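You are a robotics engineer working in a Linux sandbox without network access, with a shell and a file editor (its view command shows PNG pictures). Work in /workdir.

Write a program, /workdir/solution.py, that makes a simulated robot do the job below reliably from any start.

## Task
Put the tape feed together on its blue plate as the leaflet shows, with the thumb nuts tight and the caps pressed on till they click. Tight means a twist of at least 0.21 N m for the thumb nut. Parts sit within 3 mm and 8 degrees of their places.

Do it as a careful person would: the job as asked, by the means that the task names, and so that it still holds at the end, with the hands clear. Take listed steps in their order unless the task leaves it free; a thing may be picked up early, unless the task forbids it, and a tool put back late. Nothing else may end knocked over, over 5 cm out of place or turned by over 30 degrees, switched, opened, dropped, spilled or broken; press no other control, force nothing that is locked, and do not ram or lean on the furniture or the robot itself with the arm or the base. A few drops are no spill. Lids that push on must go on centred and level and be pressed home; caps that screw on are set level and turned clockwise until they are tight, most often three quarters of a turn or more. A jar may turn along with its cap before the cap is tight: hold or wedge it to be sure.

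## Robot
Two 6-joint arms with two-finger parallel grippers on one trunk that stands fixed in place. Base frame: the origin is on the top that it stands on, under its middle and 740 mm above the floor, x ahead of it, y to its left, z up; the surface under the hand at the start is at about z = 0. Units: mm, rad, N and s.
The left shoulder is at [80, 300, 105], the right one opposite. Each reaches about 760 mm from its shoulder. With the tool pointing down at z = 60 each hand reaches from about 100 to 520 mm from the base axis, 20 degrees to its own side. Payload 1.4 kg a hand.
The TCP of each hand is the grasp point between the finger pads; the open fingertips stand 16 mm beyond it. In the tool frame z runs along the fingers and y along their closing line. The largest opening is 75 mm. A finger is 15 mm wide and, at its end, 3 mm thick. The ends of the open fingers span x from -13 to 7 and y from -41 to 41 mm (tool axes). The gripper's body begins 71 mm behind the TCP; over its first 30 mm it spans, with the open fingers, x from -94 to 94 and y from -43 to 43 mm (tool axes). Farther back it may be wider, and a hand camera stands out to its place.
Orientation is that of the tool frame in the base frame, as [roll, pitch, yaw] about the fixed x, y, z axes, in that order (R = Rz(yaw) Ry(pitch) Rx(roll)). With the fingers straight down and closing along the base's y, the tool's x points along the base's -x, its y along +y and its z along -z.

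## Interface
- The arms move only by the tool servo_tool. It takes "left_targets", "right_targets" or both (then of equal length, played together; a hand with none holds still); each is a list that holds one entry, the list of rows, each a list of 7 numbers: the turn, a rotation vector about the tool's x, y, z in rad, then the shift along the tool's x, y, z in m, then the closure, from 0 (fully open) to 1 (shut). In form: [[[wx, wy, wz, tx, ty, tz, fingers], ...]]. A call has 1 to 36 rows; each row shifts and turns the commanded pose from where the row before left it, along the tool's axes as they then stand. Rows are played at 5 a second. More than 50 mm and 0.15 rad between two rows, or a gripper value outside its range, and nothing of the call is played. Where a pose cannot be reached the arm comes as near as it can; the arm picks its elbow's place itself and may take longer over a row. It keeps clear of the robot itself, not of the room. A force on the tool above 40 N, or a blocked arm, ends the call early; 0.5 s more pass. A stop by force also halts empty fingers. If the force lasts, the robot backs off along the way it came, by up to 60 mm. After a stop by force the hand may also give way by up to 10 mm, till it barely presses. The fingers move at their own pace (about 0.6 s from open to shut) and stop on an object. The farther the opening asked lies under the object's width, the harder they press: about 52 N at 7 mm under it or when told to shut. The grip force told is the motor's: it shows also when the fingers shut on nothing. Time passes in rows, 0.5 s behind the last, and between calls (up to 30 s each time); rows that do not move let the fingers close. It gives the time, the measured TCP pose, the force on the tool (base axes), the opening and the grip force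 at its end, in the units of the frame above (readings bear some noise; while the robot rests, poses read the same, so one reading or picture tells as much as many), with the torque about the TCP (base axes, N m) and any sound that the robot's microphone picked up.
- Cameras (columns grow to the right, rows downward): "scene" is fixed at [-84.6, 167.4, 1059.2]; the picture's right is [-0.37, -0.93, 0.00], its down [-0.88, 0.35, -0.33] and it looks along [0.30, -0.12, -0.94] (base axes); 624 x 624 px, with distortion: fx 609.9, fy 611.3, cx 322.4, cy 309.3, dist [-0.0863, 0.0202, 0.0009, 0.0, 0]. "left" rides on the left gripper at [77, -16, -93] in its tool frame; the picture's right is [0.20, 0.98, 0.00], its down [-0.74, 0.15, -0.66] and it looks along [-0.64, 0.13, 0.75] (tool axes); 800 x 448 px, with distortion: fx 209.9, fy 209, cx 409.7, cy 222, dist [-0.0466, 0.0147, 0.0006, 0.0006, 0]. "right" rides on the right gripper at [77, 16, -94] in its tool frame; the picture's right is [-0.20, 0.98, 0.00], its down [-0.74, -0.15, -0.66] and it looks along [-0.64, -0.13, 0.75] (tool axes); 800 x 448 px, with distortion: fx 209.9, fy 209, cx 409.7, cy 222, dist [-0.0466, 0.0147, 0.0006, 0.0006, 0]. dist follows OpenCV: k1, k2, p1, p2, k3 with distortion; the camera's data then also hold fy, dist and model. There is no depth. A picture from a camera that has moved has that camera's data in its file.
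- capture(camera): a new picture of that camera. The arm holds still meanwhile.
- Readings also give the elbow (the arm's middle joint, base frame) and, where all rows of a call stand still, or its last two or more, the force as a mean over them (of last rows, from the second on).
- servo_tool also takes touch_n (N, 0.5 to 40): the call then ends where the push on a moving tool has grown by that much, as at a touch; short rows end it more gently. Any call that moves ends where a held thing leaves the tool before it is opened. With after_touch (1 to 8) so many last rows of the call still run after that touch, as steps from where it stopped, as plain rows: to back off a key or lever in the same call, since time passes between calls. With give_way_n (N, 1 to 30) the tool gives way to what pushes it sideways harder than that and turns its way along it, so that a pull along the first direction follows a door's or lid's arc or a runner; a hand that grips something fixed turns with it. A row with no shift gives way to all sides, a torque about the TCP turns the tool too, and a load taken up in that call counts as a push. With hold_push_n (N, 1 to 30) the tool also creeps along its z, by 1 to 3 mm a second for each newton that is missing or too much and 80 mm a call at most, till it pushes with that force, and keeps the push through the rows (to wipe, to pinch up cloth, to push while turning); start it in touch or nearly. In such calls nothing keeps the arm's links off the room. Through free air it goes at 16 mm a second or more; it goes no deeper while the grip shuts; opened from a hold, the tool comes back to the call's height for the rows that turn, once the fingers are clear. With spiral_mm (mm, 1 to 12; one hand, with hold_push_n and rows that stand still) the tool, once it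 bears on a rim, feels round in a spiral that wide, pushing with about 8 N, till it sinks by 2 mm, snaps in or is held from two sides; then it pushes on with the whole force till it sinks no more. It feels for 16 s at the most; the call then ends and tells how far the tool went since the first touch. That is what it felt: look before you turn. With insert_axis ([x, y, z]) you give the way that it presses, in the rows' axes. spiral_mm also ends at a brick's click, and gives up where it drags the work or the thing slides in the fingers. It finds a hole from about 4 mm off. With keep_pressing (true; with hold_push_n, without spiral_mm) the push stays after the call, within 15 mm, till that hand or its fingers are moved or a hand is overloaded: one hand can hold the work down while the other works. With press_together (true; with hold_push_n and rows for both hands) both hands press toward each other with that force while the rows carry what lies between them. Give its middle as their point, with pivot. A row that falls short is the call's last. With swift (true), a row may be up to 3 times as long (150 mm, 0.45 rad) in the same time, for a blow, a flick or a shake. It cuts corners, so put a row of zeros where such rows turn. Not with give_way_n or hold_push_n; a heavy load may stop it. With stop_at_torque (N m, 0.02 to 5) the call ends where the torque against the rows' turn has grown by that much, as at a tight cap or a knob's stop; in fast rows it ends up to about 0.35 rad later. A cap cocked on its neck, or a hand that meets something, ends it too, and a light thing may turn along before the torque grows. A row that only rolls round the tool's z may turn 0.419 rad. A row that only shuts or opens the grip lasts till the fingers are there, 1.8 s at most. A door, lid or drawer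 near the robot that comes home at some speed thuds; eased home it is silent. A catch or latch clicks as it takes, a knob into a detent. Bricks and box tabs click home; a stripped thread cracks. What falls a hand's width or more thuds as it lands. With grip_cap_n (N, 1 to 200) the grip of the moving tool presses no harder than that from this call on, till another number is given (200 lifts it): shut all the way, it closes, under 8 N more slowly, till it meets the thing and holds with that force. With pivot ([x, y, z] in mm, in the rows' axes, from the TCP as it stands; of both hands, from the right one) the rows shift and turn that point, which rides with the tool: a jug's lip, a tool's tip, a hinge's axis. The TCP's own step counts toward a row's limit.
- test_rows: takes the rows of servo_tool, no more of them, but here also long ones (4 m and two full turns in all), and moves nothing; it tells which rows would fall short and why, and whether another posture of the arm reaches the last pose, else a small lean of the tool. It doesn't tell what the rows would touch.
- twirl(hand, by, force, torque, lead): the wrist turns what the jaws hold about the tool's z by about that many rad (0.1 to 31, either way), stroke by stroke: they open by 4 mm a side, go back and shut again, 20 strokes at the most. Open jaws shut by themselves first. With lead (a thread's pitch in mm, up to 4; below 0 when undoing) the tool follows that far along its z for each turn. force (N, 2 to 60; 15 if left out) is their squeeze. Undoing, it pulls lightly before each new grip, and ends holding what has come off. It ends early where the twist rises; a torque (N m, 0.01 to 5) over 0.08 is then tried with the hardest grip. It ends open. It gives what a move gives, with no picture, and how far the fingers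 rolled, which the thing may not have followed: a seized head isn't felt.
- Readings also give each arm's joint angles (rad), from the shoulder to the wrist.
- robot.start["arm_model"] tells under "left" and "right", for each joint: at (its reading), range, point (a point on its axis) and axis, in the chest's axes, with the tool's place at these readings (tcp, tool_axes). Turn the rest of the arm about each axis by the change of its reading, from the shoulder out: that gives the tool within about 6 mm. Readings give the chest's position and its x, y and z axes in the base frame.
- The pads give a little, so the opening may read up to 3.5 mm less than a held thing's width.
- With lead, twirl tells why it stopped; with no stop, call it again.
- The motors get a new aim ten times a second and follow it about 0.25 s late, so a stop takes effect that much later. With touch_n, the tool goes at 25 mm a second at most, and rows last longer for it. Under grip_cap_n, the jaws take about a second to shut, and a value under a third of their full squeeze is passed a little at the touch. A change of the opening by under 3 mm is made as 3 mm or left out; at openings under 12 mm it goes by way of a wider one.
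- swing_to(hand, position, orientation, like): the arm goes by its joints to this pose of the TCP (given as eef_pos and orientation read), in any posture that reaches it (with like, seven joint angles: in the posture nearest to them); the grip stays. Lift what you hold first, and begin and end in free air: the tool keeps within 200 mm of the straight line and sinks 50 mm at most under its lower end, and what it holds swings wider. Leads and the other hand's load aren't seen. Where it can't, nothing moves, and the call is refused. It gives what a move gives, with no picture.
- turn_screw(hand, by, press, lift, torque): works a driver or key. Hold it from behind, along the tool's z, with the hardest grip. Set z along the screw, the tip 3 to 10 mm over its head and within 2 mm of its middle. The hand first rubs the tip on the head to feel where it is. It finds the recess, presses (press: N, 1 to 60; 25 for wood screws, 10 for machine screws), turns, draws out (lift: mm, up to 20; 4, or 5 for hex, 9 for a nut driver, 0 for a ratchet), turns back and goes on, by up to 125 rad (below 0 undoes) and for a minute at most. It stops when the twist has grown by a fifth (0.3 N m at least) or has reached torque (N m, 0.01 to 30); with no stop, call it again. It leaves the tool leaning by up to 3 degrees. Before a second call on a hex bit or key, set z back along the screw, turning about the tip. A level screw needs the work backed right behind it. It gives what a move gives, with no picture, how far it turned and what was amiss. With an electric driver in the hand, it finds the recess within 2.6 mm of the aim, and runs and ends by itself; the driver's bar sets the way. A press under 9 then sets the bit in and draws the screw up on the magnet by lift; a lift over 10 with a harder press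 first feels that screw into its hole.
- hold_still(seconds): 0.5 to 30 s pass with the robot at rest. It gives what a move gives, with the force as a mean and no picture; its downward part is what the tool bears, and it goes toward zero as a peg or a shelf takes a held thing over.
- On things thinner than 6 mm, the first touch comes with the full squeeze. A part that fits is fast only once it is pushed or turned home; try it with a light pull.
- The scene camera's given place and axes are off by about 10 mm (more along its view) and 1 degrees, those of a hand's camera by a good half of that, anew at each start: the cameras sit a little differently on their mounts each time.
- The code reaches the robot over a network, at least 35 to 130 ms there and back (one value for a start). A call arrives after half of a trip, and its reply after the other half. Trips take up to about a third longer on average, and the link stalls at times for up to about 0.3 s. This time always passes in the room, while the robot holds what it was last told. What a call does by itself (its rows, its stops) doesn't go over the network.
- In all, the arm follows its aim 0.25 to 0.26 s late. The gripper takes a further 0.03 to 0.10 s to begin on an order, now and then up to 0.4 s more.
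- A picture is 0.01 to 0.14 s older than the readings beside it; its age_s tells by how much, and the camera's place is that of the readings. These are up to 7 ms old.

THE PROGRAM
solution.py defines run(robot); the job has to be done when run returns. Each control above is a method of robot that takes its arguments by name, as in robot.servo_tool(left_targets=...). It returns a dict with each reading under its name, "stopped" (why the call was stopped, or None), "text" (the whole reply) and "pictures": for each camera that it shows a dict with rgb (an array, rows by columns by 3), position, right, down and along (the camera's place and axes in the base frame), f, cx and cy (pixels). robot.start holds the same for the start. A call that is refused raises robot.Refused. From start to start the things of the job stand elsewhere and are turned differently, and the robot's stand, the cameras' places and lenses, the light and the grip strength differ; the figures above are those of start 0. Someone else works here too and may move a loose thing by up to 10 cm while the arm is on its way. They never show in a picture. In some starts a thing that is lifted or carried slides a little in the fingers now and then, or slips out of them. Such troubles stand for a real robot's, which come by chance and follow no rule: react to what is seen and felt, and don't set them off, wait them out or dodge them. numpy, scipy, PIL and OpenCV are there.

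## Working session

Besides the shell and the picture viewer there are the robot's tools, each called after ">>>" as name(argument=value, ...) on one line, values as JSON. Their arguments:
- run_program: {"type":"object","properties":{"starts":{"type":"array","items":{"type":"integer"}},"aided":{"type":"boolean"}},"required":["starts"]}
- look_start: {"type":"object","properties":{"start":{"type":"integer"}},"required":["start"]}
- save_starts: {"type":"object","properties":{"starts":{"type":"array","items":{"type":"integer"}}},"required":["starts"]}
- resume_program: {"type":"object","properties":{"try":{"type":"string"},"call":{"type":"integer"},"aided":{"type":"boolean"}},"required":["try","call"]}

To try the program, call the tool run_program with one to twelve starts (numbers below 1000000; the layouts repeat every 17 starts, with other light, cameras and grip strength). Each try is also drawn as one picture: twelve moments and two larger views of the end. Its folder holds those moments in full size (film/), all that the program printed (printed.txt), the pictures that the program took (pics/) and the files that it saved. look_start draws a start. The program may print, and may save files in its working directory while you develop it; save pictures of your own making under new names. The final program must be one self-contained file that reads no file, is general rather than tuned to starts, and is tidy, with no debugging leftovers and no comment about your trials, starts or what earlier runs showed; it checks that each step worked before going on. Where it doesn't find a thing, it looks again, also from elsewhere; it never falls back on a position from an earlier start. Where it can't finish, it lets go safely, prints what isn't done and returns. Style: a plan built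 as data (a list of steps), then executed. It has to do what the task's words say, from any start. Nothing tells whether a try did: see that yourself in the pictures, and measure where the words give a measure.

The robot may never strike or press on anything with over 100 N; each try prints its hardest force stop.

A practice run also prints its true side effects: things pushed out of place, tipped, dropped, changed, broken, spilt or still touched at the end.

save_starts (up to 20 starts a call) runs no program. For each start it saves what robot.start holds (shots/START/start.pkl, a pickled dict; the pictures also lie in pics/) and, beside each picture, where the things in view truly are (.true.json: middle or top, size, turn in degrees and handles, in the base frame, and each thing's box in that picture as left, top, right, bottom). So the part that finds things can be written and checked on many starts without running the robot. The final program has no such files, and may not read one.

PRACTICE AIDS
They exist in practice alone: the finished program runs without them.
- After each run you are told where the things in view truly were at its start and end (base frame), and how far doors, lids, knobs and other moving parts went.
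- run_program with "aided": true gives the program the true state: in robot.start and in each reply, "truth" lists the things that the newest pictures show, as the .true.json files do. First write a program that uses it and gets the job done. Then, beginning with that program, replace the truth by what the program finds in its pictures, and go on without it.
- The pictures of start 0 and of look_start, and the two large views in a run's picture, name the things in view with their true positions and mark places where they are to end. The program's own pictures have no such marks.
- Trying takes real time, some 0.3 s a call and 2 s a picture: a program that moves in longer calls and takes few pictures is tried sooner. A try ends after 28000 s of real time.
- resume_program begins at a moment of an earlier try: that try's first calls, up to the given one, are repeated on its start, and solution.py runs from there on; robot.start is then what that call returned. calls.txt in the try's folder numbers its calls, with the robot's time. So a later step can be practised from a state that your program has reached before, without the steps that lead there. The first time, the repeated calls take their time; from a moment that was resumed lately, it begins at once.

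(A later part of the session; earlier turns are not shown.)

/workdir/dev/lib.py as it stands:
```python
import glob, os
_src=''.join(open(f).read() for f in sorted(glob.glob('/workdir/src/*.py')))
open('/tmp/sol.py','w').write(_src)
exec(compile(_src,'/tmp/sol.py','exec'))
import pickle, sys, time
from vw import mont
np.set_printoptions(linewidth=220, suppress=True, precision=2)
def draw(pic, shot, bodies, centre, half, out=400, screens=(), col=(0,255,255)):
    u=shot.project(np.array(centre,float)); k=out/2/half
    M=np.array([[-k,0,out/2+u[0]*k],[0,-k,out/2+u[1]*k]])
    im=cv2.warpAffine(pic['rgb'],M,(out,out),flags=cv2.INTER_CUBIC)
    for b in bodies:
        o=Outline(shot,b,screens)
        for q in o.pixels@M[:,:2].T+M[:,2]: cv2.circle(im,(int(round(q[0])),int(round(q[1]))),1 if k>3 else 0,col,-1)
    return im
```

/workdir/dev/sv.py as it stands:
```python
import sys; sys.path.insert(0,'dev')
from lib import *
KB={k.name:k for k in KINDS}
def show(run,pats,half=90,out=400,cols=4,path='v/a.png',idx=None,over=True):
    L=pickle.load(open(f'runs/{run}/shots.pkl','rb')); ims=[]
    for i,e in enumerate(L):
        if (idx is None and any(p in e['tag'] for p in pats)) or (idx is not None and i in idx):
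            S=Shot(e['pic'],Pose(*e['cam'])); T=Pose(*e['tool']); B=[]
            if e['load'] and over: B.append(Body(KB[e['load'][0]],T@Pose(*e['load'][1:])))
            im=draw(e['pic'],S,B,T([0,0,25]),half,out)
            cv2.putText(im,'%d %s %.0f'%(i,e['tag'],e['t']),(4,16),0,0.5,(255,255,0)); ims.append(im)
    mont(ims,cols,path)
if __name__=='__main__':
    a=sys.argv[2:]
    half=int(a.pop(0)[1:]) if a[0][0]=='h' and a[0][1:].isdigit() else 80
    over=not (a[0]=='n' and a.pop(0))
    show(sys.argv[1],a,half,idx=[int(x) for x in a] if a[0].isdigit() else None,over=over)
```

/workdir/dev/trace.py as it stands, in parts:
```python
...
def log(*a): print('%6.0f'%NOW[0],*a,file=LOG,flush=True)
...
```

>>> run_program(starts=[2,7,8,9,13,14,15,16])

```text
start 2: the program ran to its end; ended at 1190 s after 862 calls; force stops 0; side effects: none; picture: runs/023_start2/film.png
truly, at the start (base frame, mm): brake washer middle [439.0, 169.0, 4.0], turned 73.0 degrees; reel platter middle [353.0, 130.0, 12.0], turned 9.0 degrees; small tape reel middle [472.0, 95.0, 10.0], turned -8.0 degrees; keeper disc middle [178.0, 56.0, 8.0], turned -41.0 degrees; roller bush middle [261.0, -172.0, 5.0], turned 165.0 degrees; roller bush middle [478.0, -259.0, 5.0], turned 17.0 degrees; drive roller middle [404.0, -323.0, 11.0], turned 88.0 degrees; pinch roller middle [397.0, -408.0, 11.0], turned -5.0 degrees; roller bridge middle [109.0, -130.0, 5.0], turned -127.0 degrees; guide roller middle [480.0, -169.0, 12.0], turned 54.0 degrees; guide roller middle [480.0, -49.0, 12.0], turned -50.0 degrees; tape guide middle [164.0, -244.0, 20.0], turned -101.0 degrees; thumb nut middle [172.0, -25.0, 8.0], turned -82.0 degrees; thumb nut middle [231.0, -109.0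, 8.0], turned -49.0 degrees; thumb nut middle [123.0, 145.0, 8.0], turned 141.0 degrees; post cap middle [315.0, -322.0, 8.0], turned -149.0 degrees
truly, at the end (base frame, mm): reel platter middle [380.0, 1.0, 31.0], turned -4.0 degrees; small tape reel middle [380.0, 1.0, 32.0], turned -40.0 degrees; keeper disc middle [380.0, 1.0, 51.0], turned -69.0 degrees; drive roller middle [337.0, -147.0, 33.0], turned 91.0 degrees; pinch roller middle [392.0, -147.0, 33.0], turned 55.0 degrees; roller bridge middle [366.0, -146.0, 50.0], turned 90.0 degrees; guide roller middle [410.0, -92.0, 32.0], turned 84.0 degrees; guide roller middle [317.0, -62.0, 32.0], turned -33.0 degrees; tape guide middle [366.0, -196.0, 32.0], turned 90.0 degrees; thumb nut middle [380.0, 0.0, 66.0], turned -126.0 degrees; thumb nut middle [392.0, -146.0, 62.0], turned -95.0 degrees; thumb nut middle [338.0, -146.0, 62.0], turned 70.0 degrees; post cap middle [410.0, -92.0, 53.0], turned -112.0 degrees; post cap middle [317.0, -62.0, 53.0], turned -138.0 degrees; purple sample box middle [235.0, -675.0, 9.0], turned 0.0 degrees; white mailer left inner wall middle [110.0, -701.0, 2.0], turned to 0.0 degrees (shut 90.0, open 0.0)
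truly, parts that move: white mailer left inner wall turns from 90 (shut) to 0 (open) degrees: 0 at the start, 0 to 0 on the way, 0 at the end
The tape feed is put together.

start 7: the program ran to its end; ended at 1244 s after 909 calls; force stops 0; side effects: none; picture: runs/023_start7/film.png
truly, at the start (base frame, mm): brake washer middle [199.0, 203.0, 4.0], turned 107.0 degrees; reel platter middle [197.0, 330.0, 12.0], turned 50.0 degrees; small tape reel middle [489.0, 149.0, 10.0], turned 84.0 degrees; keeper disc middle [433.0, 291.0, 8.0], turned 88.0 degrees; roller bush middle [241.0, 118.0, 5.0], turned -8.0 degrees; roller bush middle [292.0, -246.0, 5.0], turned -106.0 degrees; drive roller middle [215.0, 36.0, 11.0], turned -90.0 degrees; pinch roller middle [252.0, -89.0, 11.0], turned 134.0 degrees; roller bridge middle [423.0, -203.0, 5.0], turned -37.0 degrees; guide roller middle [480.0, -23.0, 12.0], turned -84.0 degrees; guide roller middle [440.0, -360.0, 12.0], turned 154.0 degrees; tape guide middle [145.0, -158.0, 20.0], turned -13.0 degrees; thumb nut middle [340.0, 344.0, 8.0], turned 110.0 degrees; thumb nut middle [174.0, -79.0, 8.0], turned -3.0 degrees; thumb nut middle [143.0, 46.0, 8.0], turned -131.0 degrees; post cap middle [358.0, -220.0, 8.0], turned 111.0 degrees
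truly, at the end (base frame, mm): reel platter middle [380.0, 150.0, 31.0], turned -21.0 degrees; small tape reel middle [379.0, 150.0, 32.0], turned 77.0 degrees; keeper disc middle [379.0, 150.0, 51.0], turned 63.0 degrees; drive roller middle [337.0, 4.0, 33.0], turned -154.0 degrees; pinch roller middle [392.0, 3.0, 33.0], turned 127.0 degrees; roller bridge middle [366.0, 3.0, 50.0], turned -90.0 degrees; guide roller middle [317.0, 88.0, 32.0], turned -59.0 degrees; guide roller middle [410.0, 58.0, 32.0], turned -148.0 degrees; tape guide middle [365.0, -46.0, 32.0], turned -90.0 degrees; thumb nut middle [338.0, 4.0, 62.0], turned 33.0 degrees; thumb nut middle [380.0, 150.0, 66.0], turned 24.0 degrees; thumb nut middle [392.0, 4.0, 62.0], turned -11.0 degrees; post cap middle [317.0, 88.0, 53.0], turned 169.0 degrees; post cap middle [410.0, 58.0, 53.0], turned 96.0 degrees; white mailer left inner wall middle [110.0, -551.0, 2.0], turned to 0.0 degrees (shut 90.0, open 0.0); white mailer left wall top middle [110.0, -585.0, 2.0], turned to 0.0 degrees (shut 90.0, open 0.0)
truly, parts that move: white mailer left inner wall turns from 90 (shut) to 0 (open) degrees: 0 at the start, 0 to 0 on the way, 0 at the end; white mailer left wall top turns from 90 (shut) to 0 (open) degrees: 0 at the start, 0 to 0 on the way, 0 at the end
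cap on the far guide post: the cap is not between the fingers
The tape feed is put together.

start 8: the program ran to its end; ended at 1011 s after 824 calls; force stops 0; side effects: none; picture: runs/023_start8/film.png
truly, at the start (base frame, mm): brake washer middle [310.0, 210.0, 4.0], turned 139.0 degrees; reel platter middle [102.0, 126.0, 12.0], turned -76.0 degrees; small tape reel middle [480.0, -75.0, 10.0], turned -115.0 degrees; keeper disc middle [492.0, 296.0, 8.0], turned -138.0 degrees; roller bush middle [334.0, -179.0, 5.0], turned -169.0 degrees; roller bush middle [444.0, -303.0, 5.0], turned -137.0 degrees; drive roller middle [255.0, -231.0, 11.0], turned -105.0 degrees; pinch roller middle [364.0, -273.0, 11.0], turned -95.0 degrees; roller bridge middle [362.0, -372.0, 5.0], turned 3.0 degrees; guide roller middle [461.0, 198.0, 12.0], turned 153.0 degrees; guide roller middle [246.0, 138.0, 12.0], turned 61.0 degrees; tape guide middle [198.0, -41.0, 20.0], turned -74.0 degrees; thumb nut middle [133.0, -171.0, 8.0], turned 114.0 degrees; thumb nut middle [235.0, -97.0, 8.0], turned 40.0 degrees; thumb nut middle [484.0, 47.0, 8.0], turned -96.0 degrees; post cap middle [516.0, -253.0, 8.0], turned 119.0 degrees
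truly, at the end (base frame, mm): reel platter middle [380.0, 100.0, 31.0], turned 40.0 degrees; small tape reel middle [380.0, 99.0, 32.0], turned -92.0 degrees; keeper disc middle [380.0, 100.0, 51.0], turned -170.0 degrees; drive roller middle [338.0, -47.0, 33.0], turned -113.0 degrees; pinch roller middle [392.0, -46.0, 33.0], turned -102.0 degrees; roller bridge middle [364.0, -47.0, 50.0], turned 90.0 degrees; guide roller middle [317.0, 38.0, 32.0], turned 119.0 degrees; guide roller middle [410.0, 8.0, 32.0], turned 66.0 degrees; tape guide middle [365.0, -96.0, 32.0], turned -89.0 degrees; thumb nut middle [169.0, -132.0, 8.0], turned 76.0 degrees; thumb nut middle [380.0, 100.0, 66.0], turned 84.0 degrees; thumb nut middle [392.0, -46.0, 67.0], turned 63.0 degrees; post cap middle [317.0, 38.0, 53.0], turned 165.0 degrees; post cap middle [410.0, 8.0, 53.0], turned 125.0 degrees; white mailer left inner wall middle [110.0, -601.0, 2.0], turned to 0.0 degrees (shut 90.0, open 0.0); long partition middle [229.0, 485.0, 17.0], turned -90.0 degrees
truly, parts that move: white mailer left inner wall turns from 90 (shut) to 0 (open) degrees: 0 at the start, 0 to 0 on the way, 0 at the end
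platter on the spindle: the platter is not where it was seen before
platter on the spindle: the platter is not where it was seen before
platter on the spindle: there is no free way for the hand
pinch roller on the far axle: the pinch roller slipped out of the fingers
thumb nut on the far axle: the thumb nut slipped out of the fingers
thumb nut on the far axle: the hand met something
thumb nut on the far axle: the hand met something
thumb nut on the far axle: the hand met something
thumb nut on the far axle: the hand met something
Stopped: the thumb nut is not home. Not done: thumb nut on the far axle; thumb nut on the near axle.

start 9: the program ran to its end; ended at 1170 s after 852 calls; force stops 0; side effects: none; picture: runs/023_start9/film.png
truly, at the start (base frame, mm): brake washer middle [232.0, 31.0, 4.0], turned 136.0 degrees; reel platter middle [132.0, 76.0, 12.0], turned 15.0 degrees; small tape reel middle [328.0, 271.0, 10.0], turned 118.0 degrees; keeper disc middle [474.0, 284.0, 8.0], turned -136.0 degrees; roller bush middle [558.0, -252.0, 5.0], turned 154.0 degrees; roller bush middle [221.0, -110.0, 5.0], turned 71.0 degrees; drive roller middle [166.0, -250.0, 11.0], turned -112.0 degrees; pinch roller middle [442.0, -195.0, 11.0], turned 89.0 degrees; roller bridge middle [498.0, 116.0, 5.0], turned -7.0 degrees; guide roller middle [174.0, -40.0, 12.0], turned -23.0 degrees; guide roller middle [449.0, -275.0, 12.0], turned 56.0 degrees; tape guide middle [455.0, -139.0, 20.0], turned 82.0 degrees; thumb nut middle [230.0, 313.0, 8.0], turned 138.0 degrees; thumb nut middle [370.0, -191.0, 8.0], turned 74.0 degrees; thumb nut middle [340.0, -263.0, 8.0], turned -44.0 degrees; post cap middle [143.0, -166.0, 8.0], turned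 8.0 degrees
truly, at the end (base frame, mm): reel platter middle [380.0, 101.0, 31.0], turned 50.0 degrees; small tape reel middle [380.0, 101.0, 32.0], turned 94.0 degrees; keeper disc middle [380.0, 101.0, 51.0], turned -165.0 degrees; drive roller middle [337.0, -46.0, 33.0], turned -110.0 degrees; pinch roller middle [391.0, -46.0, 33.0], turned 65.0 degrees; roller bridge middle [364.0, -46.0, 50.0], turned 90.0 degrees; guide roller middle [317.0, 38.0, 32.0], turned 3.0 degrees; guide roller middle [410.0, 8.0, 32.0], turned 93.0 degrees; tape guide middle [364.0, -96.0, 32.0], turned 88.0 degrees; thumb nut middle [380.0, 100.0, 66.0], turned 63.0 degrees; thumb nut middle [392.0, -46.0, 62.0], turned 71.0 degrees; thumb nut middle [338.0, -46.0, 62.0], turned -28.0 degrees; post cap middle [317.0, 38.0, 53.0], turned 34.0 degrees; post cap middle [410.0, 8.0, 53.0], turned 113.0 degrees; purple sample box middle [235.0, -575.0, 9.0], turned 0.0 degrees; white mailer left inner wall middle [110.0, -601.0, 2.0], turned to 0.0 degrees (shut 90.0, open 0.0)
truly, parts that move: white mailer left inner wall turns from 90 (shut) to 0 (open) degrees: 0 at the start, 0 to 0 on the way, 0 at the end
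bush on the near axle: the bush is not between the fingers
The tape feed is put together.

start 13: the program ran to its end; ended at 1307 s after 943 calls; force stops 0; side effects: none; picture: runs/023_start13/film.png
truly, at the start (base frame, mm): brake washer middle [235.0, -10.0, 4.0], turned -100.0 degrees; reel platter middle [113.0, 96.0, 12.0], turned 32.0 degrees; small tape reel middle [487.0, 154.0, 10.0], turned -83.0 degrees; keeper disc middle [453.0, 244.0, 8.0], turned -97.0 degrees; roller bush middle [494.0, -45.0, 5.0], turned 166.0 degrees; roller bush middle [222.0, -99.0, 5.0], turned -125.0 degrees; drive roller middle [401.0, -281.0, 11.0], turned 60.0 degrees; pinch roller middle [545.0, -328.0, 11.0], turned -118.0 degrees; roller bridge middle [102.0, -157.0, 5.0], turned 62.0 degrees; guide roller middle [202.0, 159.0, 12.0], turned 1.0 degrees; guide roller middle [471.0, -174.0, 12.0], turned -57.0 degrees; tape guide middle [226.0, -275.0, 20.0], turned -68.0 degrees; thumb nut middle [212.0, 87.0, 8.0], turned -132.0 degrees; thumb nut middle [512.0, 75.0, 8.0], turned 150.0 degrees; thumb nut middle [208.0, -177.0, 8.0], turned -58.0 degrees; post cap middle [481.0, -318.0, 8.0], turned 64.0 degrees
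truly, at the end (base frame, mm): reel platter middle [380.0, 100.0, 31.0], turned 74.0 degrees; small tape reel middle [380.0, 101.0, 32.0], turned -96.0 degrees; keeper disc middle [381.0, 100.0, 51.0], turned -120.0 degrees; drive roller middle [338.0, -45.0, 33.0], turned 54.0 degrees; pinch roller middle [391.0, -46.0, 33.0], turned -76.0 degrees; roller bridge middle [365.0, -46.0, 50.0], turned 90.0 degrees; guide roller middle [317.0, 38.0, 32.0], turned 0.0 degrees; guide roller middle [410.0, 8.0, 32.0], turned -32.0 degrees; tape guide middle [365.0, -96.0, 32.0], turned 90.0 degrees; thumb nut middle [380.0, 100.0, 66.0], turned -131.0 degrees; thumb nut middle [338.0, -46.0, 62.0], turned 118.0 degrees; thumb nut middle [392.0, -46.0, 62.0], turned -78.0 degrees; post cap middle [317.0, 38.0, 53.0], turned 120.0 degrees; post cap middle [410.0, 8.0, 53.0], turned 84.0 degrees; purple sample box middle [235.0, -575.0, 9.0], turned 0.0 degrees; white mailer left inner wall middle [110.0, -601.0, 2.0], turned to 0.0 degrees (shut 90.0, open 0.0)
truly, parts that move: white mailer left inner wall turns from 90 (shut) to 0 (open) degrees: 0 at the start, 0 to 0 on the way, 0 at the end
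brake washer on the spindle: the brake washer is not between the fingers
thumb nut on the near axle: the hand met something
thumb nut on the near axle: the hand was stopped on its way
The tape feed is put together.

start 14: the program ran to its end; ended at 540 s after 487 calls; force stops 0; side effects: none; picture: runs/023_start14/film.png
truly, at the start (base frame, mm): brake washer middle [179.0, 49.0, 4.0], turned -68.0 degrees; reel platter middle [371.0, 77.0, 12.0], turned 44.0 degrees; small tape reel middle [470.0, -189.0, 10.0], turned -136.0 degrees; keeper disc middle [540.0, 109.0, 8.0], turned -17.0 degrees; roller bush middle [538.0, -523.0, 5.0], turned 42.0 degrees; roller bush middle [249.0, -458.0, 5.0], turned 97.0 degrees; drive roller middle [189.0, -415.0, 11.0], turned -3.0 degrees; pinch roller middle [356.0, -456.0, 11.0], turned -105.0 degrees; roller bridge middle [229.0, -156.0, 5.0], turned -24.0 degrees; guide roller middle [491.0, -351.0, 12.0], turned -26.0 degrees; guide roller middle [359.0, -360.0, 12.0], turned -141.0 degrees; tape guide middle [455.0, -422.0, 20.0], turned 6.0 degrees; thumb nut middle [495.0, -23.0, 8.0], turned -102.0 degrees; thumb nut middle [230.0, -24.0, 8.0], turned -126.0 degrees; thumb nut middle [130.0, -160.0, 8.0], turned -123.0 degrees; post cap middle [238.0, -311.0, 8.0], turned -98.0 degrees
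truly, at the end (base frame, mm): reel platter middle [380.0, -100.0, 32.0], turned 25.0 degrees; small tape reel middle [380.0, -100.0, 33.0], turned -103.0 degrees; keeper disc middle [381.0, -100.0, 51.0], turned -49.0 degrees; roller bush middle [337.0, -246.0, 17.0], turned 87.0 degrees; drive roller middle [337.0, -246.0, 33.0], turned 35.0 degrees; pinch roller middle [392.0, -246.0, 33.0], turned -83.0 degrees; roller bridge middle [365.0, -247.0, 50.0], turned -90.0 degrees; guide roller middle [410.0, -192.0, 32.0], turned 31.0 degrees; guide roller middle [316.0, -162.0, 32.0], turned -24.0 degrees; tape guide middle [365.0, -296.0, 32.0], turned -91.0 degrees; thumb nut middle [495.0, -23.0, 8.0], turned -102.0 degrees; thumb nut middle [230.0, -24.0, 8.0], turned -126.0 degrees; thumb nut middle [130.0, -160.0, 8.0], turned -123.0 degrees; post cap middle [410.0, -192.0, 53.0], turned -78.0 degrees; post cap middle [599.0, -422.0, 8.0], turned 150.0 degrees; trade case middle [365.0, 540.0, 13.0], turned -90.0 degrees
Stopped: no cap was found within reach. Not done: cap on the near guide post; thumb nut on the spindle; thumb nut on the far axle; thumb nut on the near axle.

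start 15: the program ran to its end; ended at 1127 s after 824 calls; force stops 0; side effects: none; picture: runs/023_start15/film.png
truly, at the start (base frame, mm): brake washer middle [117.0, 187.0, 4.0], turned -117.0 degrees; reel platter middle [283.0, 248.0, 12.0], turned 12.0 degrees; small tape reel middle [492.0, 140.0, 10.0], turned -86.0 degrees; keeper disc middle [451.0, 235.0, 8.0], turned -101.0 degrees; roller bush middle [455.0, -359.0, 5.0], turned -123.0 degrees; roller bush middle [233.0, -167.0, 5.0], turned 5.0 degrees; drive roller middle [237.0, -265.0, 11.0], turned -81.0 degrees; pinch roller middle [436.0, -246.0, 11.0], turned -174.0 degrees; roller bridge middle [197.0, -368.0, 5.0], turned -10.0 degrees; guide roller middle [486.0, 70.0, 12.0], turned -150.0 degrees; guide roller middle [485.0, -126.0, 12.0], turned -126.0 degrees; tape guide middle [116.0, -46.0, 20.0], turned -41.0 degrees; thumb nut middle [178.0, 93.0, 8.0], turned 12.0 degrees; thumb nut middle [235.0, -59.0, 8.0], turned 83.0 degrees; thumb nut middle [306.0, -183.0, 8.0], turned 157.0 degrees; post cap middle [432.0, -305.0, 8.0], turned 36.0 degrees
truly, at the end (base frame, mm): reel platter middle [379.0, 100.0, 31.0], turned -7.0 degrees; small tape reel middle [379.0, 100.0, 32.0], turned -113.0 degrees; keeper disc middle [379.0, 100.0, 51.0], turned -124.0 degrees; drive roller middle [337.0, -46.0, 33.0], turned -95.0 degrees; pinch roller middle [392.0, -46.0, 33.0], turned -155.0 degrees; roller bridge middle [365.0, -46.0, 50.0], turned 91.0 degrees; guide roller middle [317.0, 39.0, 32.0], turned -150.0 degrees; guide roller middle [410.0, 8.0, 32.0], turned -107.0 degrees; tape guide middle [365.0, -97.0, 32.0], turned -90.0 degrees; thumb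 nut middle [338.0, -46.0, 62.0], turned -71.0 degrees; thumb nut middle [380.0, 100.0, 66.0], turned 90.0 degrees; thumb nut middle [392.0, -46.0, 62.0], turned 151.0 degrees; post cap middle [317.0, 38.0, 53.0], turned 91.0 degrees; post cap middle [410.0, 8.0, 53.0], turned 112.0 degrees; purple sample box middle [235.0, -575.0, 9.0], turned 0.0 degrees; long partition middle [229.0, 485.0, 17.0], turned -90.0 degrees
The tape feed is put together.

start 16: the program ran to its end; ended at 1216 s after 949 calls; force stops 0; side effects: none; picture: runs/023_start16/film.png
truly, at the start (base frame, mm): brake washer middle [183.0, -111.0, 4.0], turned -69.0 degrees; reel platter middle [256.0, 200.0, 12.0], turned -23.0 degrees; small tape reel middle [475.0, -46.0, 10.0], turned -162.0 degrees; keeper disc middle [514.0, 192.0, 8.0], turned -94.0 degrees; roller bush middle [479.0, -305.0, 5.0], turned -129.0 degrees; roller bush middle [456.0, -116.0, 5.0], turned 71.0 degrees; drive roller middle [223.0, -21.0, 11.0], turned -120.0 degrees; pinch roller middle [347.0, -384.0, 11.0], turned -11.0 degrees; roller bridge middle [193.0, -260.0, 5.0], turned 155.0 degrees; guide roller middle [505.0, -129.0, 12.0], turned 16.0 degrees; guide roller middle [375.0, -286.0, 12.0], turned 176.0 degrees; thumb nut middle [279.0, 78.0, 8.0], turned 7.0 degrees; thumb nut middle [202.0, 50.0, 8.0], turned 177.0 degrees; thumb nut middle [126.0, 49.0, 8.0], turned 60.0 degrees; post cap middle [482.0, -261.0, 8.0], turned -165.0 degrees; post cap middle [432.0, -308.0, 8.0], turned 51.0 degrees
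truly, at the end (base frame, mm): reel platter middle [380.0, 0.0, 31.0], turned -24.0 degrees; small tape reel middle [379.0, -1.0, 32.0], turned -135.0 degrees; keeper disc middle [381.0, 0.0, 51.0], turned -118.0 degrees; drive roller middle [337.0, -146.0, 33.0], turned 177.0 degrees; pinch roller middle [392.0, -146.0, 33.0], turned 64.0 degrees; roller bridge middle [366.0, -146.0, 50.0], turned 90.0 degrees; guide roller middle [317.0, -62.0, 32.0], turned 46.0 degrees; guide roller middle [410.0, -93.0, 32.0], turned -156.0 degrees; tape guide middle [366.0, -196.0, 32.0], turned -90.0 degrees; thumb nut middle [338.0, -146.0, 62.0], turned -63.0 degrees; thumb nut middle [392.0, -146.0, 62.0], turned 108.0 degrees; thumb nut middle [380.0, 0.0, 66.0], turned 66.0 degrees; post cap middle [317.0, -62.0, 53.0], turned -126.0 degrees; post cap middle [410.0, -92.0, 53.0], turned 84.0 degrees; purple sample box middle [235.0, -675.0, 9.0], turned 0.0 degrees; white mailer left inner wall middle [110.0, -701.0, 2.0], turned to 0.0 degrees (shut 90.0, open 0.0)
truly, parts that move: white mailer left inner wall turns from 90 (shut) to 0 (open) degrees: 0 at the start, 0 to 0 on the way, 0 at the end
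platter on the spindle: the platter is not where it was seen before
tape guide on the pins: the fingers met something on their way down to the tape guide
tape guide on the pins: the hand met something
The tape feed is put together.
```

```bash
cd /workdir; cp -r src old/src_run023; python dev/dg.py 023 | cut -c1-330 | grep -v "cal plate"; python - <<'E'
import glob,collections,numpy as np
np.set_printoptions(precision=2,suppress=True)
D=collections.defaultdict(list)
for f in glob.glob('runs/023*/log.txt'):
    for l in open(f):
        w=l.split()
        if w[1:2]==['bias']: D[w[2]].append([float(x) for x in w[4:7]+w[8:11]])
for k,v in D.items(): v=np.array(v); print(k,len(v),'mean',v.mean(0),'sd',v.std(0))
E
```

```text
== 023_start13
   0 bush low 32.44; low 30.92
   2 brake sup brake 0.12 @37; pick_up !! the brake washer is not between the fingers') @37; SEARCH
   8 reel sup reel 0.51 @75
   9 bridge low 25.90
   11 tape cost 3.1 right lean 0.36 grip(56.4,0); sup plate 0.66 @96
   14 thumb low 7.58; height 3.14 @117
   16 thumb cost 4.8 left lean 0.36 grip(27.5,0); off [-5.0, -5.1, -7.2]; [1067] None ['left hand out of reach, approached as far as the arm can: row 1 (ro; off [-4.2, -5.3, -5.9]; [1080] None ['left hand out of reach, approached as far as the arm can: row 1 (ro; off [-5.5, -4.4, -8.5]; [1093] None ['left hand out of reach, appr
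== 023_start14
   8 reel low 19.64
   13 cap NOMOVE; SEARCH; NOMOVE; SEARCH; NOMOVE
== 023_start15
   11 tape cost 3.0 right lean 0.36 grip(56.4,0); sup plate 0.66 @91
   16 thumb strokes 12 -0.07 0.13 0.28 0.35 0.27 0.26 0.26 0.23 0.3 0.34|-0.1 0.11 0.34 0.43
== 023_start16
   3 platter pick_up !! the platter is not where it was seen before') @40; SEARCH
   8 reel sup reel 0.39 @72; low 18.57; low 17.08
   9 bridge low 27.47
   11 tape [492] None ["right hand out of reach, approached as far as the arm can: row 3 (r; pick_up !! the fingers met something on their way down to the t @92; cost 2.9 right lean 0.40 grip(56.4,0); [498] None ["right hand out of reach, approached as far as the arm can: row 1 (r; pick_up !! the hand met something') @93; RELAY 
   14 thumb strokes 12 0.03 0.24 0.37 0.38 0.33 0.33 0.29 0.3 0.22 0.21|0.05 0.18 0.22 0.26 0.25 0.36 0.41 0.45; height 3.79 @120
   16 thumb low 7.42; low 6.18; low 7.17; low 5.37
== 023_start2
   2 brake SEARCH
   9 bridge low 27.03
   11 tape low 14.57
   14 thumb off [-4.6, -3.4, -7.5]
   15 thumb strokes 11 0.03 0.07 0.07 0.07 0.08 0.06 0.06 0.06 0.08 0.04|0.02 0.19 0.42 0.38 0.52
   16 thumb [1018] None ["right hand out of reach, approached as far as the arm can: row 1 (r; off [2.9, -0.2, 4.9]; moved thumb [-0.1, -1.6, -5.8] @124
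== 023_start7
   0 bush low 33.51
   3 platter sup platt 0.56 @42
   4 pinch low 21.89
   8 reel sup reel 0.50 @73
   12 cap pick_up !! the cap is not between the fingers') @97
   13 cap SEARCH
   15 thumb low 6.19; strokes 11 -0.05 0.15 0.31 0.33 0.36 0.41 0.42 0.45
   16 thumb sup plate 0.66 @126; low 6.33; sup plate 0.67 @127; low 6.33; strokes 13 -0.02 0.26 0.35 0.37 0.31 0.32 0.29 0.25 0.2 0.16|-0.05 0.12 0.32 0.26 0.18 0.23 0.15 0.24 0.25 0.32|-0.09 0.09 0.32 0.4 0.46
== 023_start8
   3 platter pick_up !! the platter is not where it was seen before') @40; pick_up !! the platter is not where it was seen before') @41; thread_on !! there is no free way for the hand') @44
   4 pinch [267] stopped in row 3 (right hand): the held thing left the tool; the commanded; pick_up !! the pinch roller slipped out of the fingers') @52; SEARCH
   15 thumb [816] stopped in row 5 (right hand): the held thing left the tool; the commanded; thread_on !! the thumb nut slipped out of the fingers') @121; sup thumb 0.28 @122; height None @122; sup thumb 0.35 @123; height None @123; sup thumb 0.32 @124; height None @124; cost 2.9 left lean 0.24 grip(27.5,0); low 10.85; low 5.77
== 023_start9
   0 bush low 32.54
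   1 bush sup bush 0.17 @30; pick_up !! the bush is not between the fingers') @30; SEARCH
   3 platter sup platt 0.61 @44
   8 reel moved reel [-0.5, 0.3, -6.6] @76
   11 tape sup plate 0.63 @94; low 14.82; sup plate 0.64 @95; sup plate 0.58 @97
   14 thumb low 7.31; [772] None ["left hand out of reach, approached as far as the arm can: row 1 (ro
   15 thumb strokes 12 -0.06 0.22 0.39 0.38 0.32 0.32 0.29 0.24 0.22 0.14|-0.08 -0.02 0.28 0.38 0.47
bush 16 mean [ 0.12 -0.01  0.41 -0.24  0.12  0.76] sd [0.42 0.47 0.7  0.64 0.47 0.57]
brake_washer 8 mean [ 0.41 -0.54  0.28  0.59 -0.53  0.31] sd [1.   0.4  1.19 1.48 0.44 1.12]
platter 8 mean [-0.01 -0.47  0.66 -0.14 -0.52  0.82] sd [0.37 0.5  0.25 0.34 0.52 0.28]
pinch_roller 8 mean [ 0.03 -0.15  0.25  0.18 -0.16  0.1 ] sd [0.28 0.49 0.17 0.27 0.5  0.2 ]
drive_roller 8 mean [-0.28 -0.55  0.07 -0.38 -0.54  0.12] sd [0.25 0.35 0.13 0.34 0.35 0.16]
guide_roller 16 mean [ 0.44 -0.07  0.29  0.6  -0.1   0.27] sd [0.32 0.28 0.38 0.41 0.29 0.5 ]
reel 8 mean [-0.24 -0.01  0.44 -0.68 -0.04  0.43] sd [0.54 0.42 0.38 0.49 0.37 0.39]
bridge 8 mean [-0.52 -0.21  1.88 -0.18 -0.31  1.41] sd [0.65 0.42 0.39 0.78 0.36 0.2 ]
keeper 8 mean [0.19 0.23 0.62 0.14 0.23 0.64] sd [0.65 0.6  0.49 0.6  0.6  0.5 ]
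tape_guide 8 mean [0.01 0.01 0.43 0.19 0.08 0.4 ] sd [0.34 0.3  0.25 0.63 0.33 0.09]
cap 15 mean [ 0.24  0.1   1.97 -0.09  0.17  2.21] sd [0.53 0.23 0.51 0.56 0.23 0.49]
thumb_nut 20 mean [ 1.01 -0.07  7.95  1.19 -0.06  7.78] sd [0.93 0.38 0.7  1.   0.37 0.61]
```

```bash
cd /workdir; awk '/STEP 15/,/END/' runs/023_start8/log.txt | cut -c1-170 | sed 's/^ *//; s/  */ /g' | grep -v "^[0-9]* shot" | head -75; python dev/sv.py 023_start8 h110 n 121 122 123 124 125 128 131 132
```

```text
794 STEP 15 thumb nut on the far axle
801 allowed_move -> cost 1.5 right lean 0.24 grip(27.5,0) from [ 137.9 -163.2 -0.5] yaw 0.51 score 0.99 to [389.7 -26.1 54.6] yaw 0.69 final True
807 take_in thumb nut 140,-164 0.95
810 fit thumb nut sup 0.95 col 1.00 sh 1.00 moved [ 0.7 0.9 0.1 0. -0.1 0. ]
813 take_hold off [-1.1 0.1 0.9] op 26.9 56.7
814 fit thumb nut sup 0.99 col 1.00 sh 0.85 moved [ 1. 0.1 -0.7 0.9 -1.9 0.1]
814 pick_up -> None
816 >> stopped in row 5 (right hand): the held thing left the tool; the commanded pose is now the measured one ['stopped in row 5 (right hand): the held thing left
816 thread_on !! Mishap('the thumb nut slipped out of the fingers')
816 . 1 p [-168.4 -139.1 110.1] yaw 0.50 lag [-1.1 -0.2 0. ] F [1.1, 1.2, 0.3] T [0.01, -0.01, 0.02] op 39.0 0.1
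816 recover -> None
819 fit plate sup 0.81 col 0.92 sh 0.39 moved [-0.2 -0.3 -0.1 -0. 0.1 0. ]
819 fit thumb nut sup 0.28 col 0.00 sh 1.00 moved [ 0. -0.1 1.1 0.1 -0.1 -0. ]
819 fit thumb nut sup 0.24 col 0.00 sh 1.00 moved [-0.1 0.1 -2.1 -0.1 -0.1 0. ]
819 fit thumb nut sup 0.27 col 0.00 sh 1.00 moved [ 0.1 -0.1 0.9 0.1 0. -0. ]
819 height_on_post -> None
822 fit plate sup 0.89 col 0.98 sh 0.42 moved [-0.2 -0.8 -0.2 -0.1 0.1 -0.2]
822 fit thumb nut sup 0.35 col 0.00 sh 1.00 moved [-0.2 0.1 0.9 -0.1 -0.2 0. ]
822 fit thumb nut sup 0.39 col 0.00 sh 1.00 moved [ 0. -0.1 -1.2 0.1 0. -0. ]
822 fit thumb nut sup 0.33 col 0.00 sh 1.00 moved [-0.2 0.1 -0.2 -0.2 -0.1 0. ]
822 height_on_post -> None
826 fit plate sup 0.77 col 0.85 sh 0.28 moved [ 0.3 -0.9 -0.9 -0. -0.1 -0.1]
826 fit thumb nut sup 0.32 col 0.00 sh 1.00 moved [ 0. -0.3 1.3 0.2 0.1 0. ]
826 fit thumb nut sup 0.32 col 0.00 sh 1.00 moved [ 0. -0.3 -4.7 0.2 0.1 0. ]
826 fit thumb nut sup 0.31 col 0.00 sh 1.00 moved [-0. -0.2 0.3 0.1 0.1 -0. ]
826 height_on_post -> None
833 allowed_move -> cost 2.9 left lean 0.24 grip(27.5,0) from [479.9 76.1 -0.6] yaw 0.05 score 0.93 to [389.5 -26.2 54.6] yaw -0.78 final True
839 take_in thumb nut 478,73 0.91
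843 fit thumb nut sup 0.92 col 1.00 sh 1.00 moved [-0.3 -1.4 0.5 -0. 0. 4.2]
846 take_hold off [0.1 0.8 0.2] op 26.7 46.2
848 fit thumb nut sup 0.99 col 1.00 sh 0.79 moved [ 0.9 0.6 -0.6 0.2 -2.2 -0. ]
848 pick_up -> None
851 fit thumb nut sup 0.97 col 1.00 sh 0.78 moved [-0. 0.1 0.1 0.2 0.1 -0. ]
851 fit plate sup 0.88 col 0.98 sh 0.27 moved [-4.5 1.9 -3.4 0.7 0.8 -0.1]
860 lower -> 10.85
861 fit thumb nut sup 0.99 col 1.00 sh 0.77 moved [ 0.3 -0.3 -0.3 -0.2 -0.2 0. ]
861 fit plate sup 0.88 col 0.92 sh 0.28 moved [ 0.7 -1.2 0. 0.1 -0.2 -0.1]
865 lower -> 5.77
867 fit thumb nut sup 1.00 col 1.00 sh 0.77 moved [-0.1 0.1 0.1 0.3 0.2 -0. ]
867 fit plate sup 0.85 col 0.91 sh 0.35 moved [ 0.4 -0.8 -0.1 0.1 -0. 0.1]
874 lower -> 6.54
875 fit thumb nut sup 0.95 col 1.00 sh 0.79 moved [-0.2 0.1 0.1 -0.2 0. 0.1]
875 fit plate sup 0.87 col 0.94 sh 0.31 moved [ 0.4 -0.2 0. -0. -0.1 0.2]
883 lower -> 6.07
885 fit thumb nut sup 0.98 col 1.00 sh 0.77 moved [ 0.3 -0.3 -0.1 -0.4 -0.3 0. ]
885 fit plate sup 0.87 col 0.94 sh 0.28 moved [ 1.3 -0.8 -0.3 0.2 -0.3 0.1]
892 lower -> -0.95
892 thread_on -> [390.6 -27.1 54.3] yaw -0.78
892 bias thumb_nut left 3.01 0.46 6.66 refit 2.92 0.45 6.95 sup 0.96 0.92
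895 . 10 p [ 30.3 -65. 85.3] yaw -1.95 lag [ 1. -1. 2.9] F [-7.1, 3.8, -7.2] T [0.0, -0.25, 0.01] op 26.7 45.4
896 . 1 p [ 34.2 -66.7 87.5] yaw -1.99 lag [ 5.1 -2.5 5.5] F [2.8, -2.7, 2.2] T [0.01, 0.07, 0.03] op 45.8 0.1
899 . 10 p [ 40.2 -75.4 94.6] yaw 0.37 lag [15.8 -6.9 6.5] F [3.5, -1.4, 0.9] T [-0.2, -0.14, -0.02] op 45.8 0.1
900 . 2 p [ 16.5 -62.6 83.3] yaw 0.40 lag [ 6.9 -1.2 5. ] F [2.5, -2.4, 0.9] T [0.06, 0.03, -0.06] op 45.8 0.0
900 . 1 p [ 23. -68.6 82.7] yaw 0.39 lag [ 4.7 -1.3 3.7] F [0.3, 0.3, -0.5] T [0.03, 0.04, 0.0] op 45.8 0.0
901 . 1 p [ 26. -70.7 86. ] yaw 0.36 lag [ 5.6 -3.6 6.1] F [-1.8, 2.5, -1.9] T [0.0, 0.04, -0.02] op 45.8 0.0
903 . 1 p [ 25.4 -67.9 85.9] yaw 0.36 lag [ 5. -0.8 5.8] F [-4.7, 4.9, -0.1] T [-0.09, 0.0, 0.03] op 26.2 55.9
903 take_hold off [-4. -2.5 -8.6] op 26.2 55.9
907 . 19 p [ 30.2 -65.2 86.6] yaw -1.91 lag [ 0.9 -1.1 4.5] F [-29.2, 23.5, -2.6] T [-1.3, -1.84, -0.06] op 26.2 55.9
908 . 1 p [ 35.2 -66.7 87.5] yaw -1.98 lag [ 6.1 -2.5 5.7] F [2.3, -3.5, 1.2] T [0.02, 0.04, 0.05] op 45.1 0.0
911 . 10 p [ 39.2 -75.1 95.6] yaw 0.35 lag [14.8 -6.7 7.9] F [-5.2, 8.2, -3.4] T [-0.34, -0.34, -0.05] op 45.6 2.3
912 . 2 p [ 16.9 -62.5 82.2] yaw 0.42 lag [ 6.4 -0.9 5.6] F [4.4, -3.9, 2.2] T [0.01, -0.03, -0.02] op 45.1 0.1
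912 . 1 p [ 25. -68.4 84.2] yaw 0.39 lag [ 6.4 -0.8 6.3] F [-3.1, 2.5, 0.0] T [0.07, -0.01, 0.06] op 45.1 0.0
914 . 1 p [ 24.6 -67.8 83.7] yaw 0.38 lag [ 5.9 -0.2 5.7] F [3.2, -4.6, 4.3] T [0.11, 0.07, -0.03] op 26.4 46.4
914 take_hold off [-2.9 -3. -6.6] op 26.4 46.4
918 . 19 p [ 30.8 -63.6 84.5] yaw -1.95 lag [1.4 0.5 2.7] F [-5.3, 2.8, -6.2] T [0.09, -0.09, 0.03] op 26.4 47.1
919 . 1 p [ 35.6 -67.6 89.4] yaw -1.99 lag [ 6.4 -3.4 8.2] F [-3.2, 1.9, -0.1] T [-0.04, 0.04, 0.01] op 45.4 0.0
922 . 10 p [ 37. -77.4 96.6] yaw 0.37 lag [12.6 -8.9 9.7] F [-4.8, 4.1, 1.0] T [-0.11, -0.14, -0.02] op 45.6 0.7
922 . 2 p [ 33.6 -76.2 93.7] yaw 0.41 lag [ 21.3 -16.5 21.7] F [2.0, -1.1, 16.6] T [0.48, 0.24, -0.07] op 45.0 0.1
924 . 2 p [ 31.8 -75.4 89.5] yaw 0.39 lag [ 28.1 -23.3 29.2] F [1.9, -1.8, 27.4] T [0.7, 0.28, 0.0] op 44.8 0.0
924 screw_down !! Mishap('the hand met something')
924 . 1 p [ 31.7 -75.3 89.3] yaw 0.39 lag [ 28. -23.2 29. ] F [3.1, -2.4, 26.5] T [0.74, 0.3, -0.02] op 45.0 0.0
925 . 1 p [ 32.1 -75.9 94.5] yaw 0.38 lag [ 28.2 -23.8 16.7] F [0.7, 0.3, 6.8] T [0.21, 0.02, -0.04] op 45.0 0.1
925 recover -> None
928 fit plate sup 0.83 col 0.85 sh 0.34 moved [ 0.2 -1.7 1.1 -0.1 -0.1 0. ]
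928 fit thumb nut sup 0.94 col 1.00 sh 1.00 moved [ 0. -0. 6.4 -0.6 -0.1 -0. ]
```

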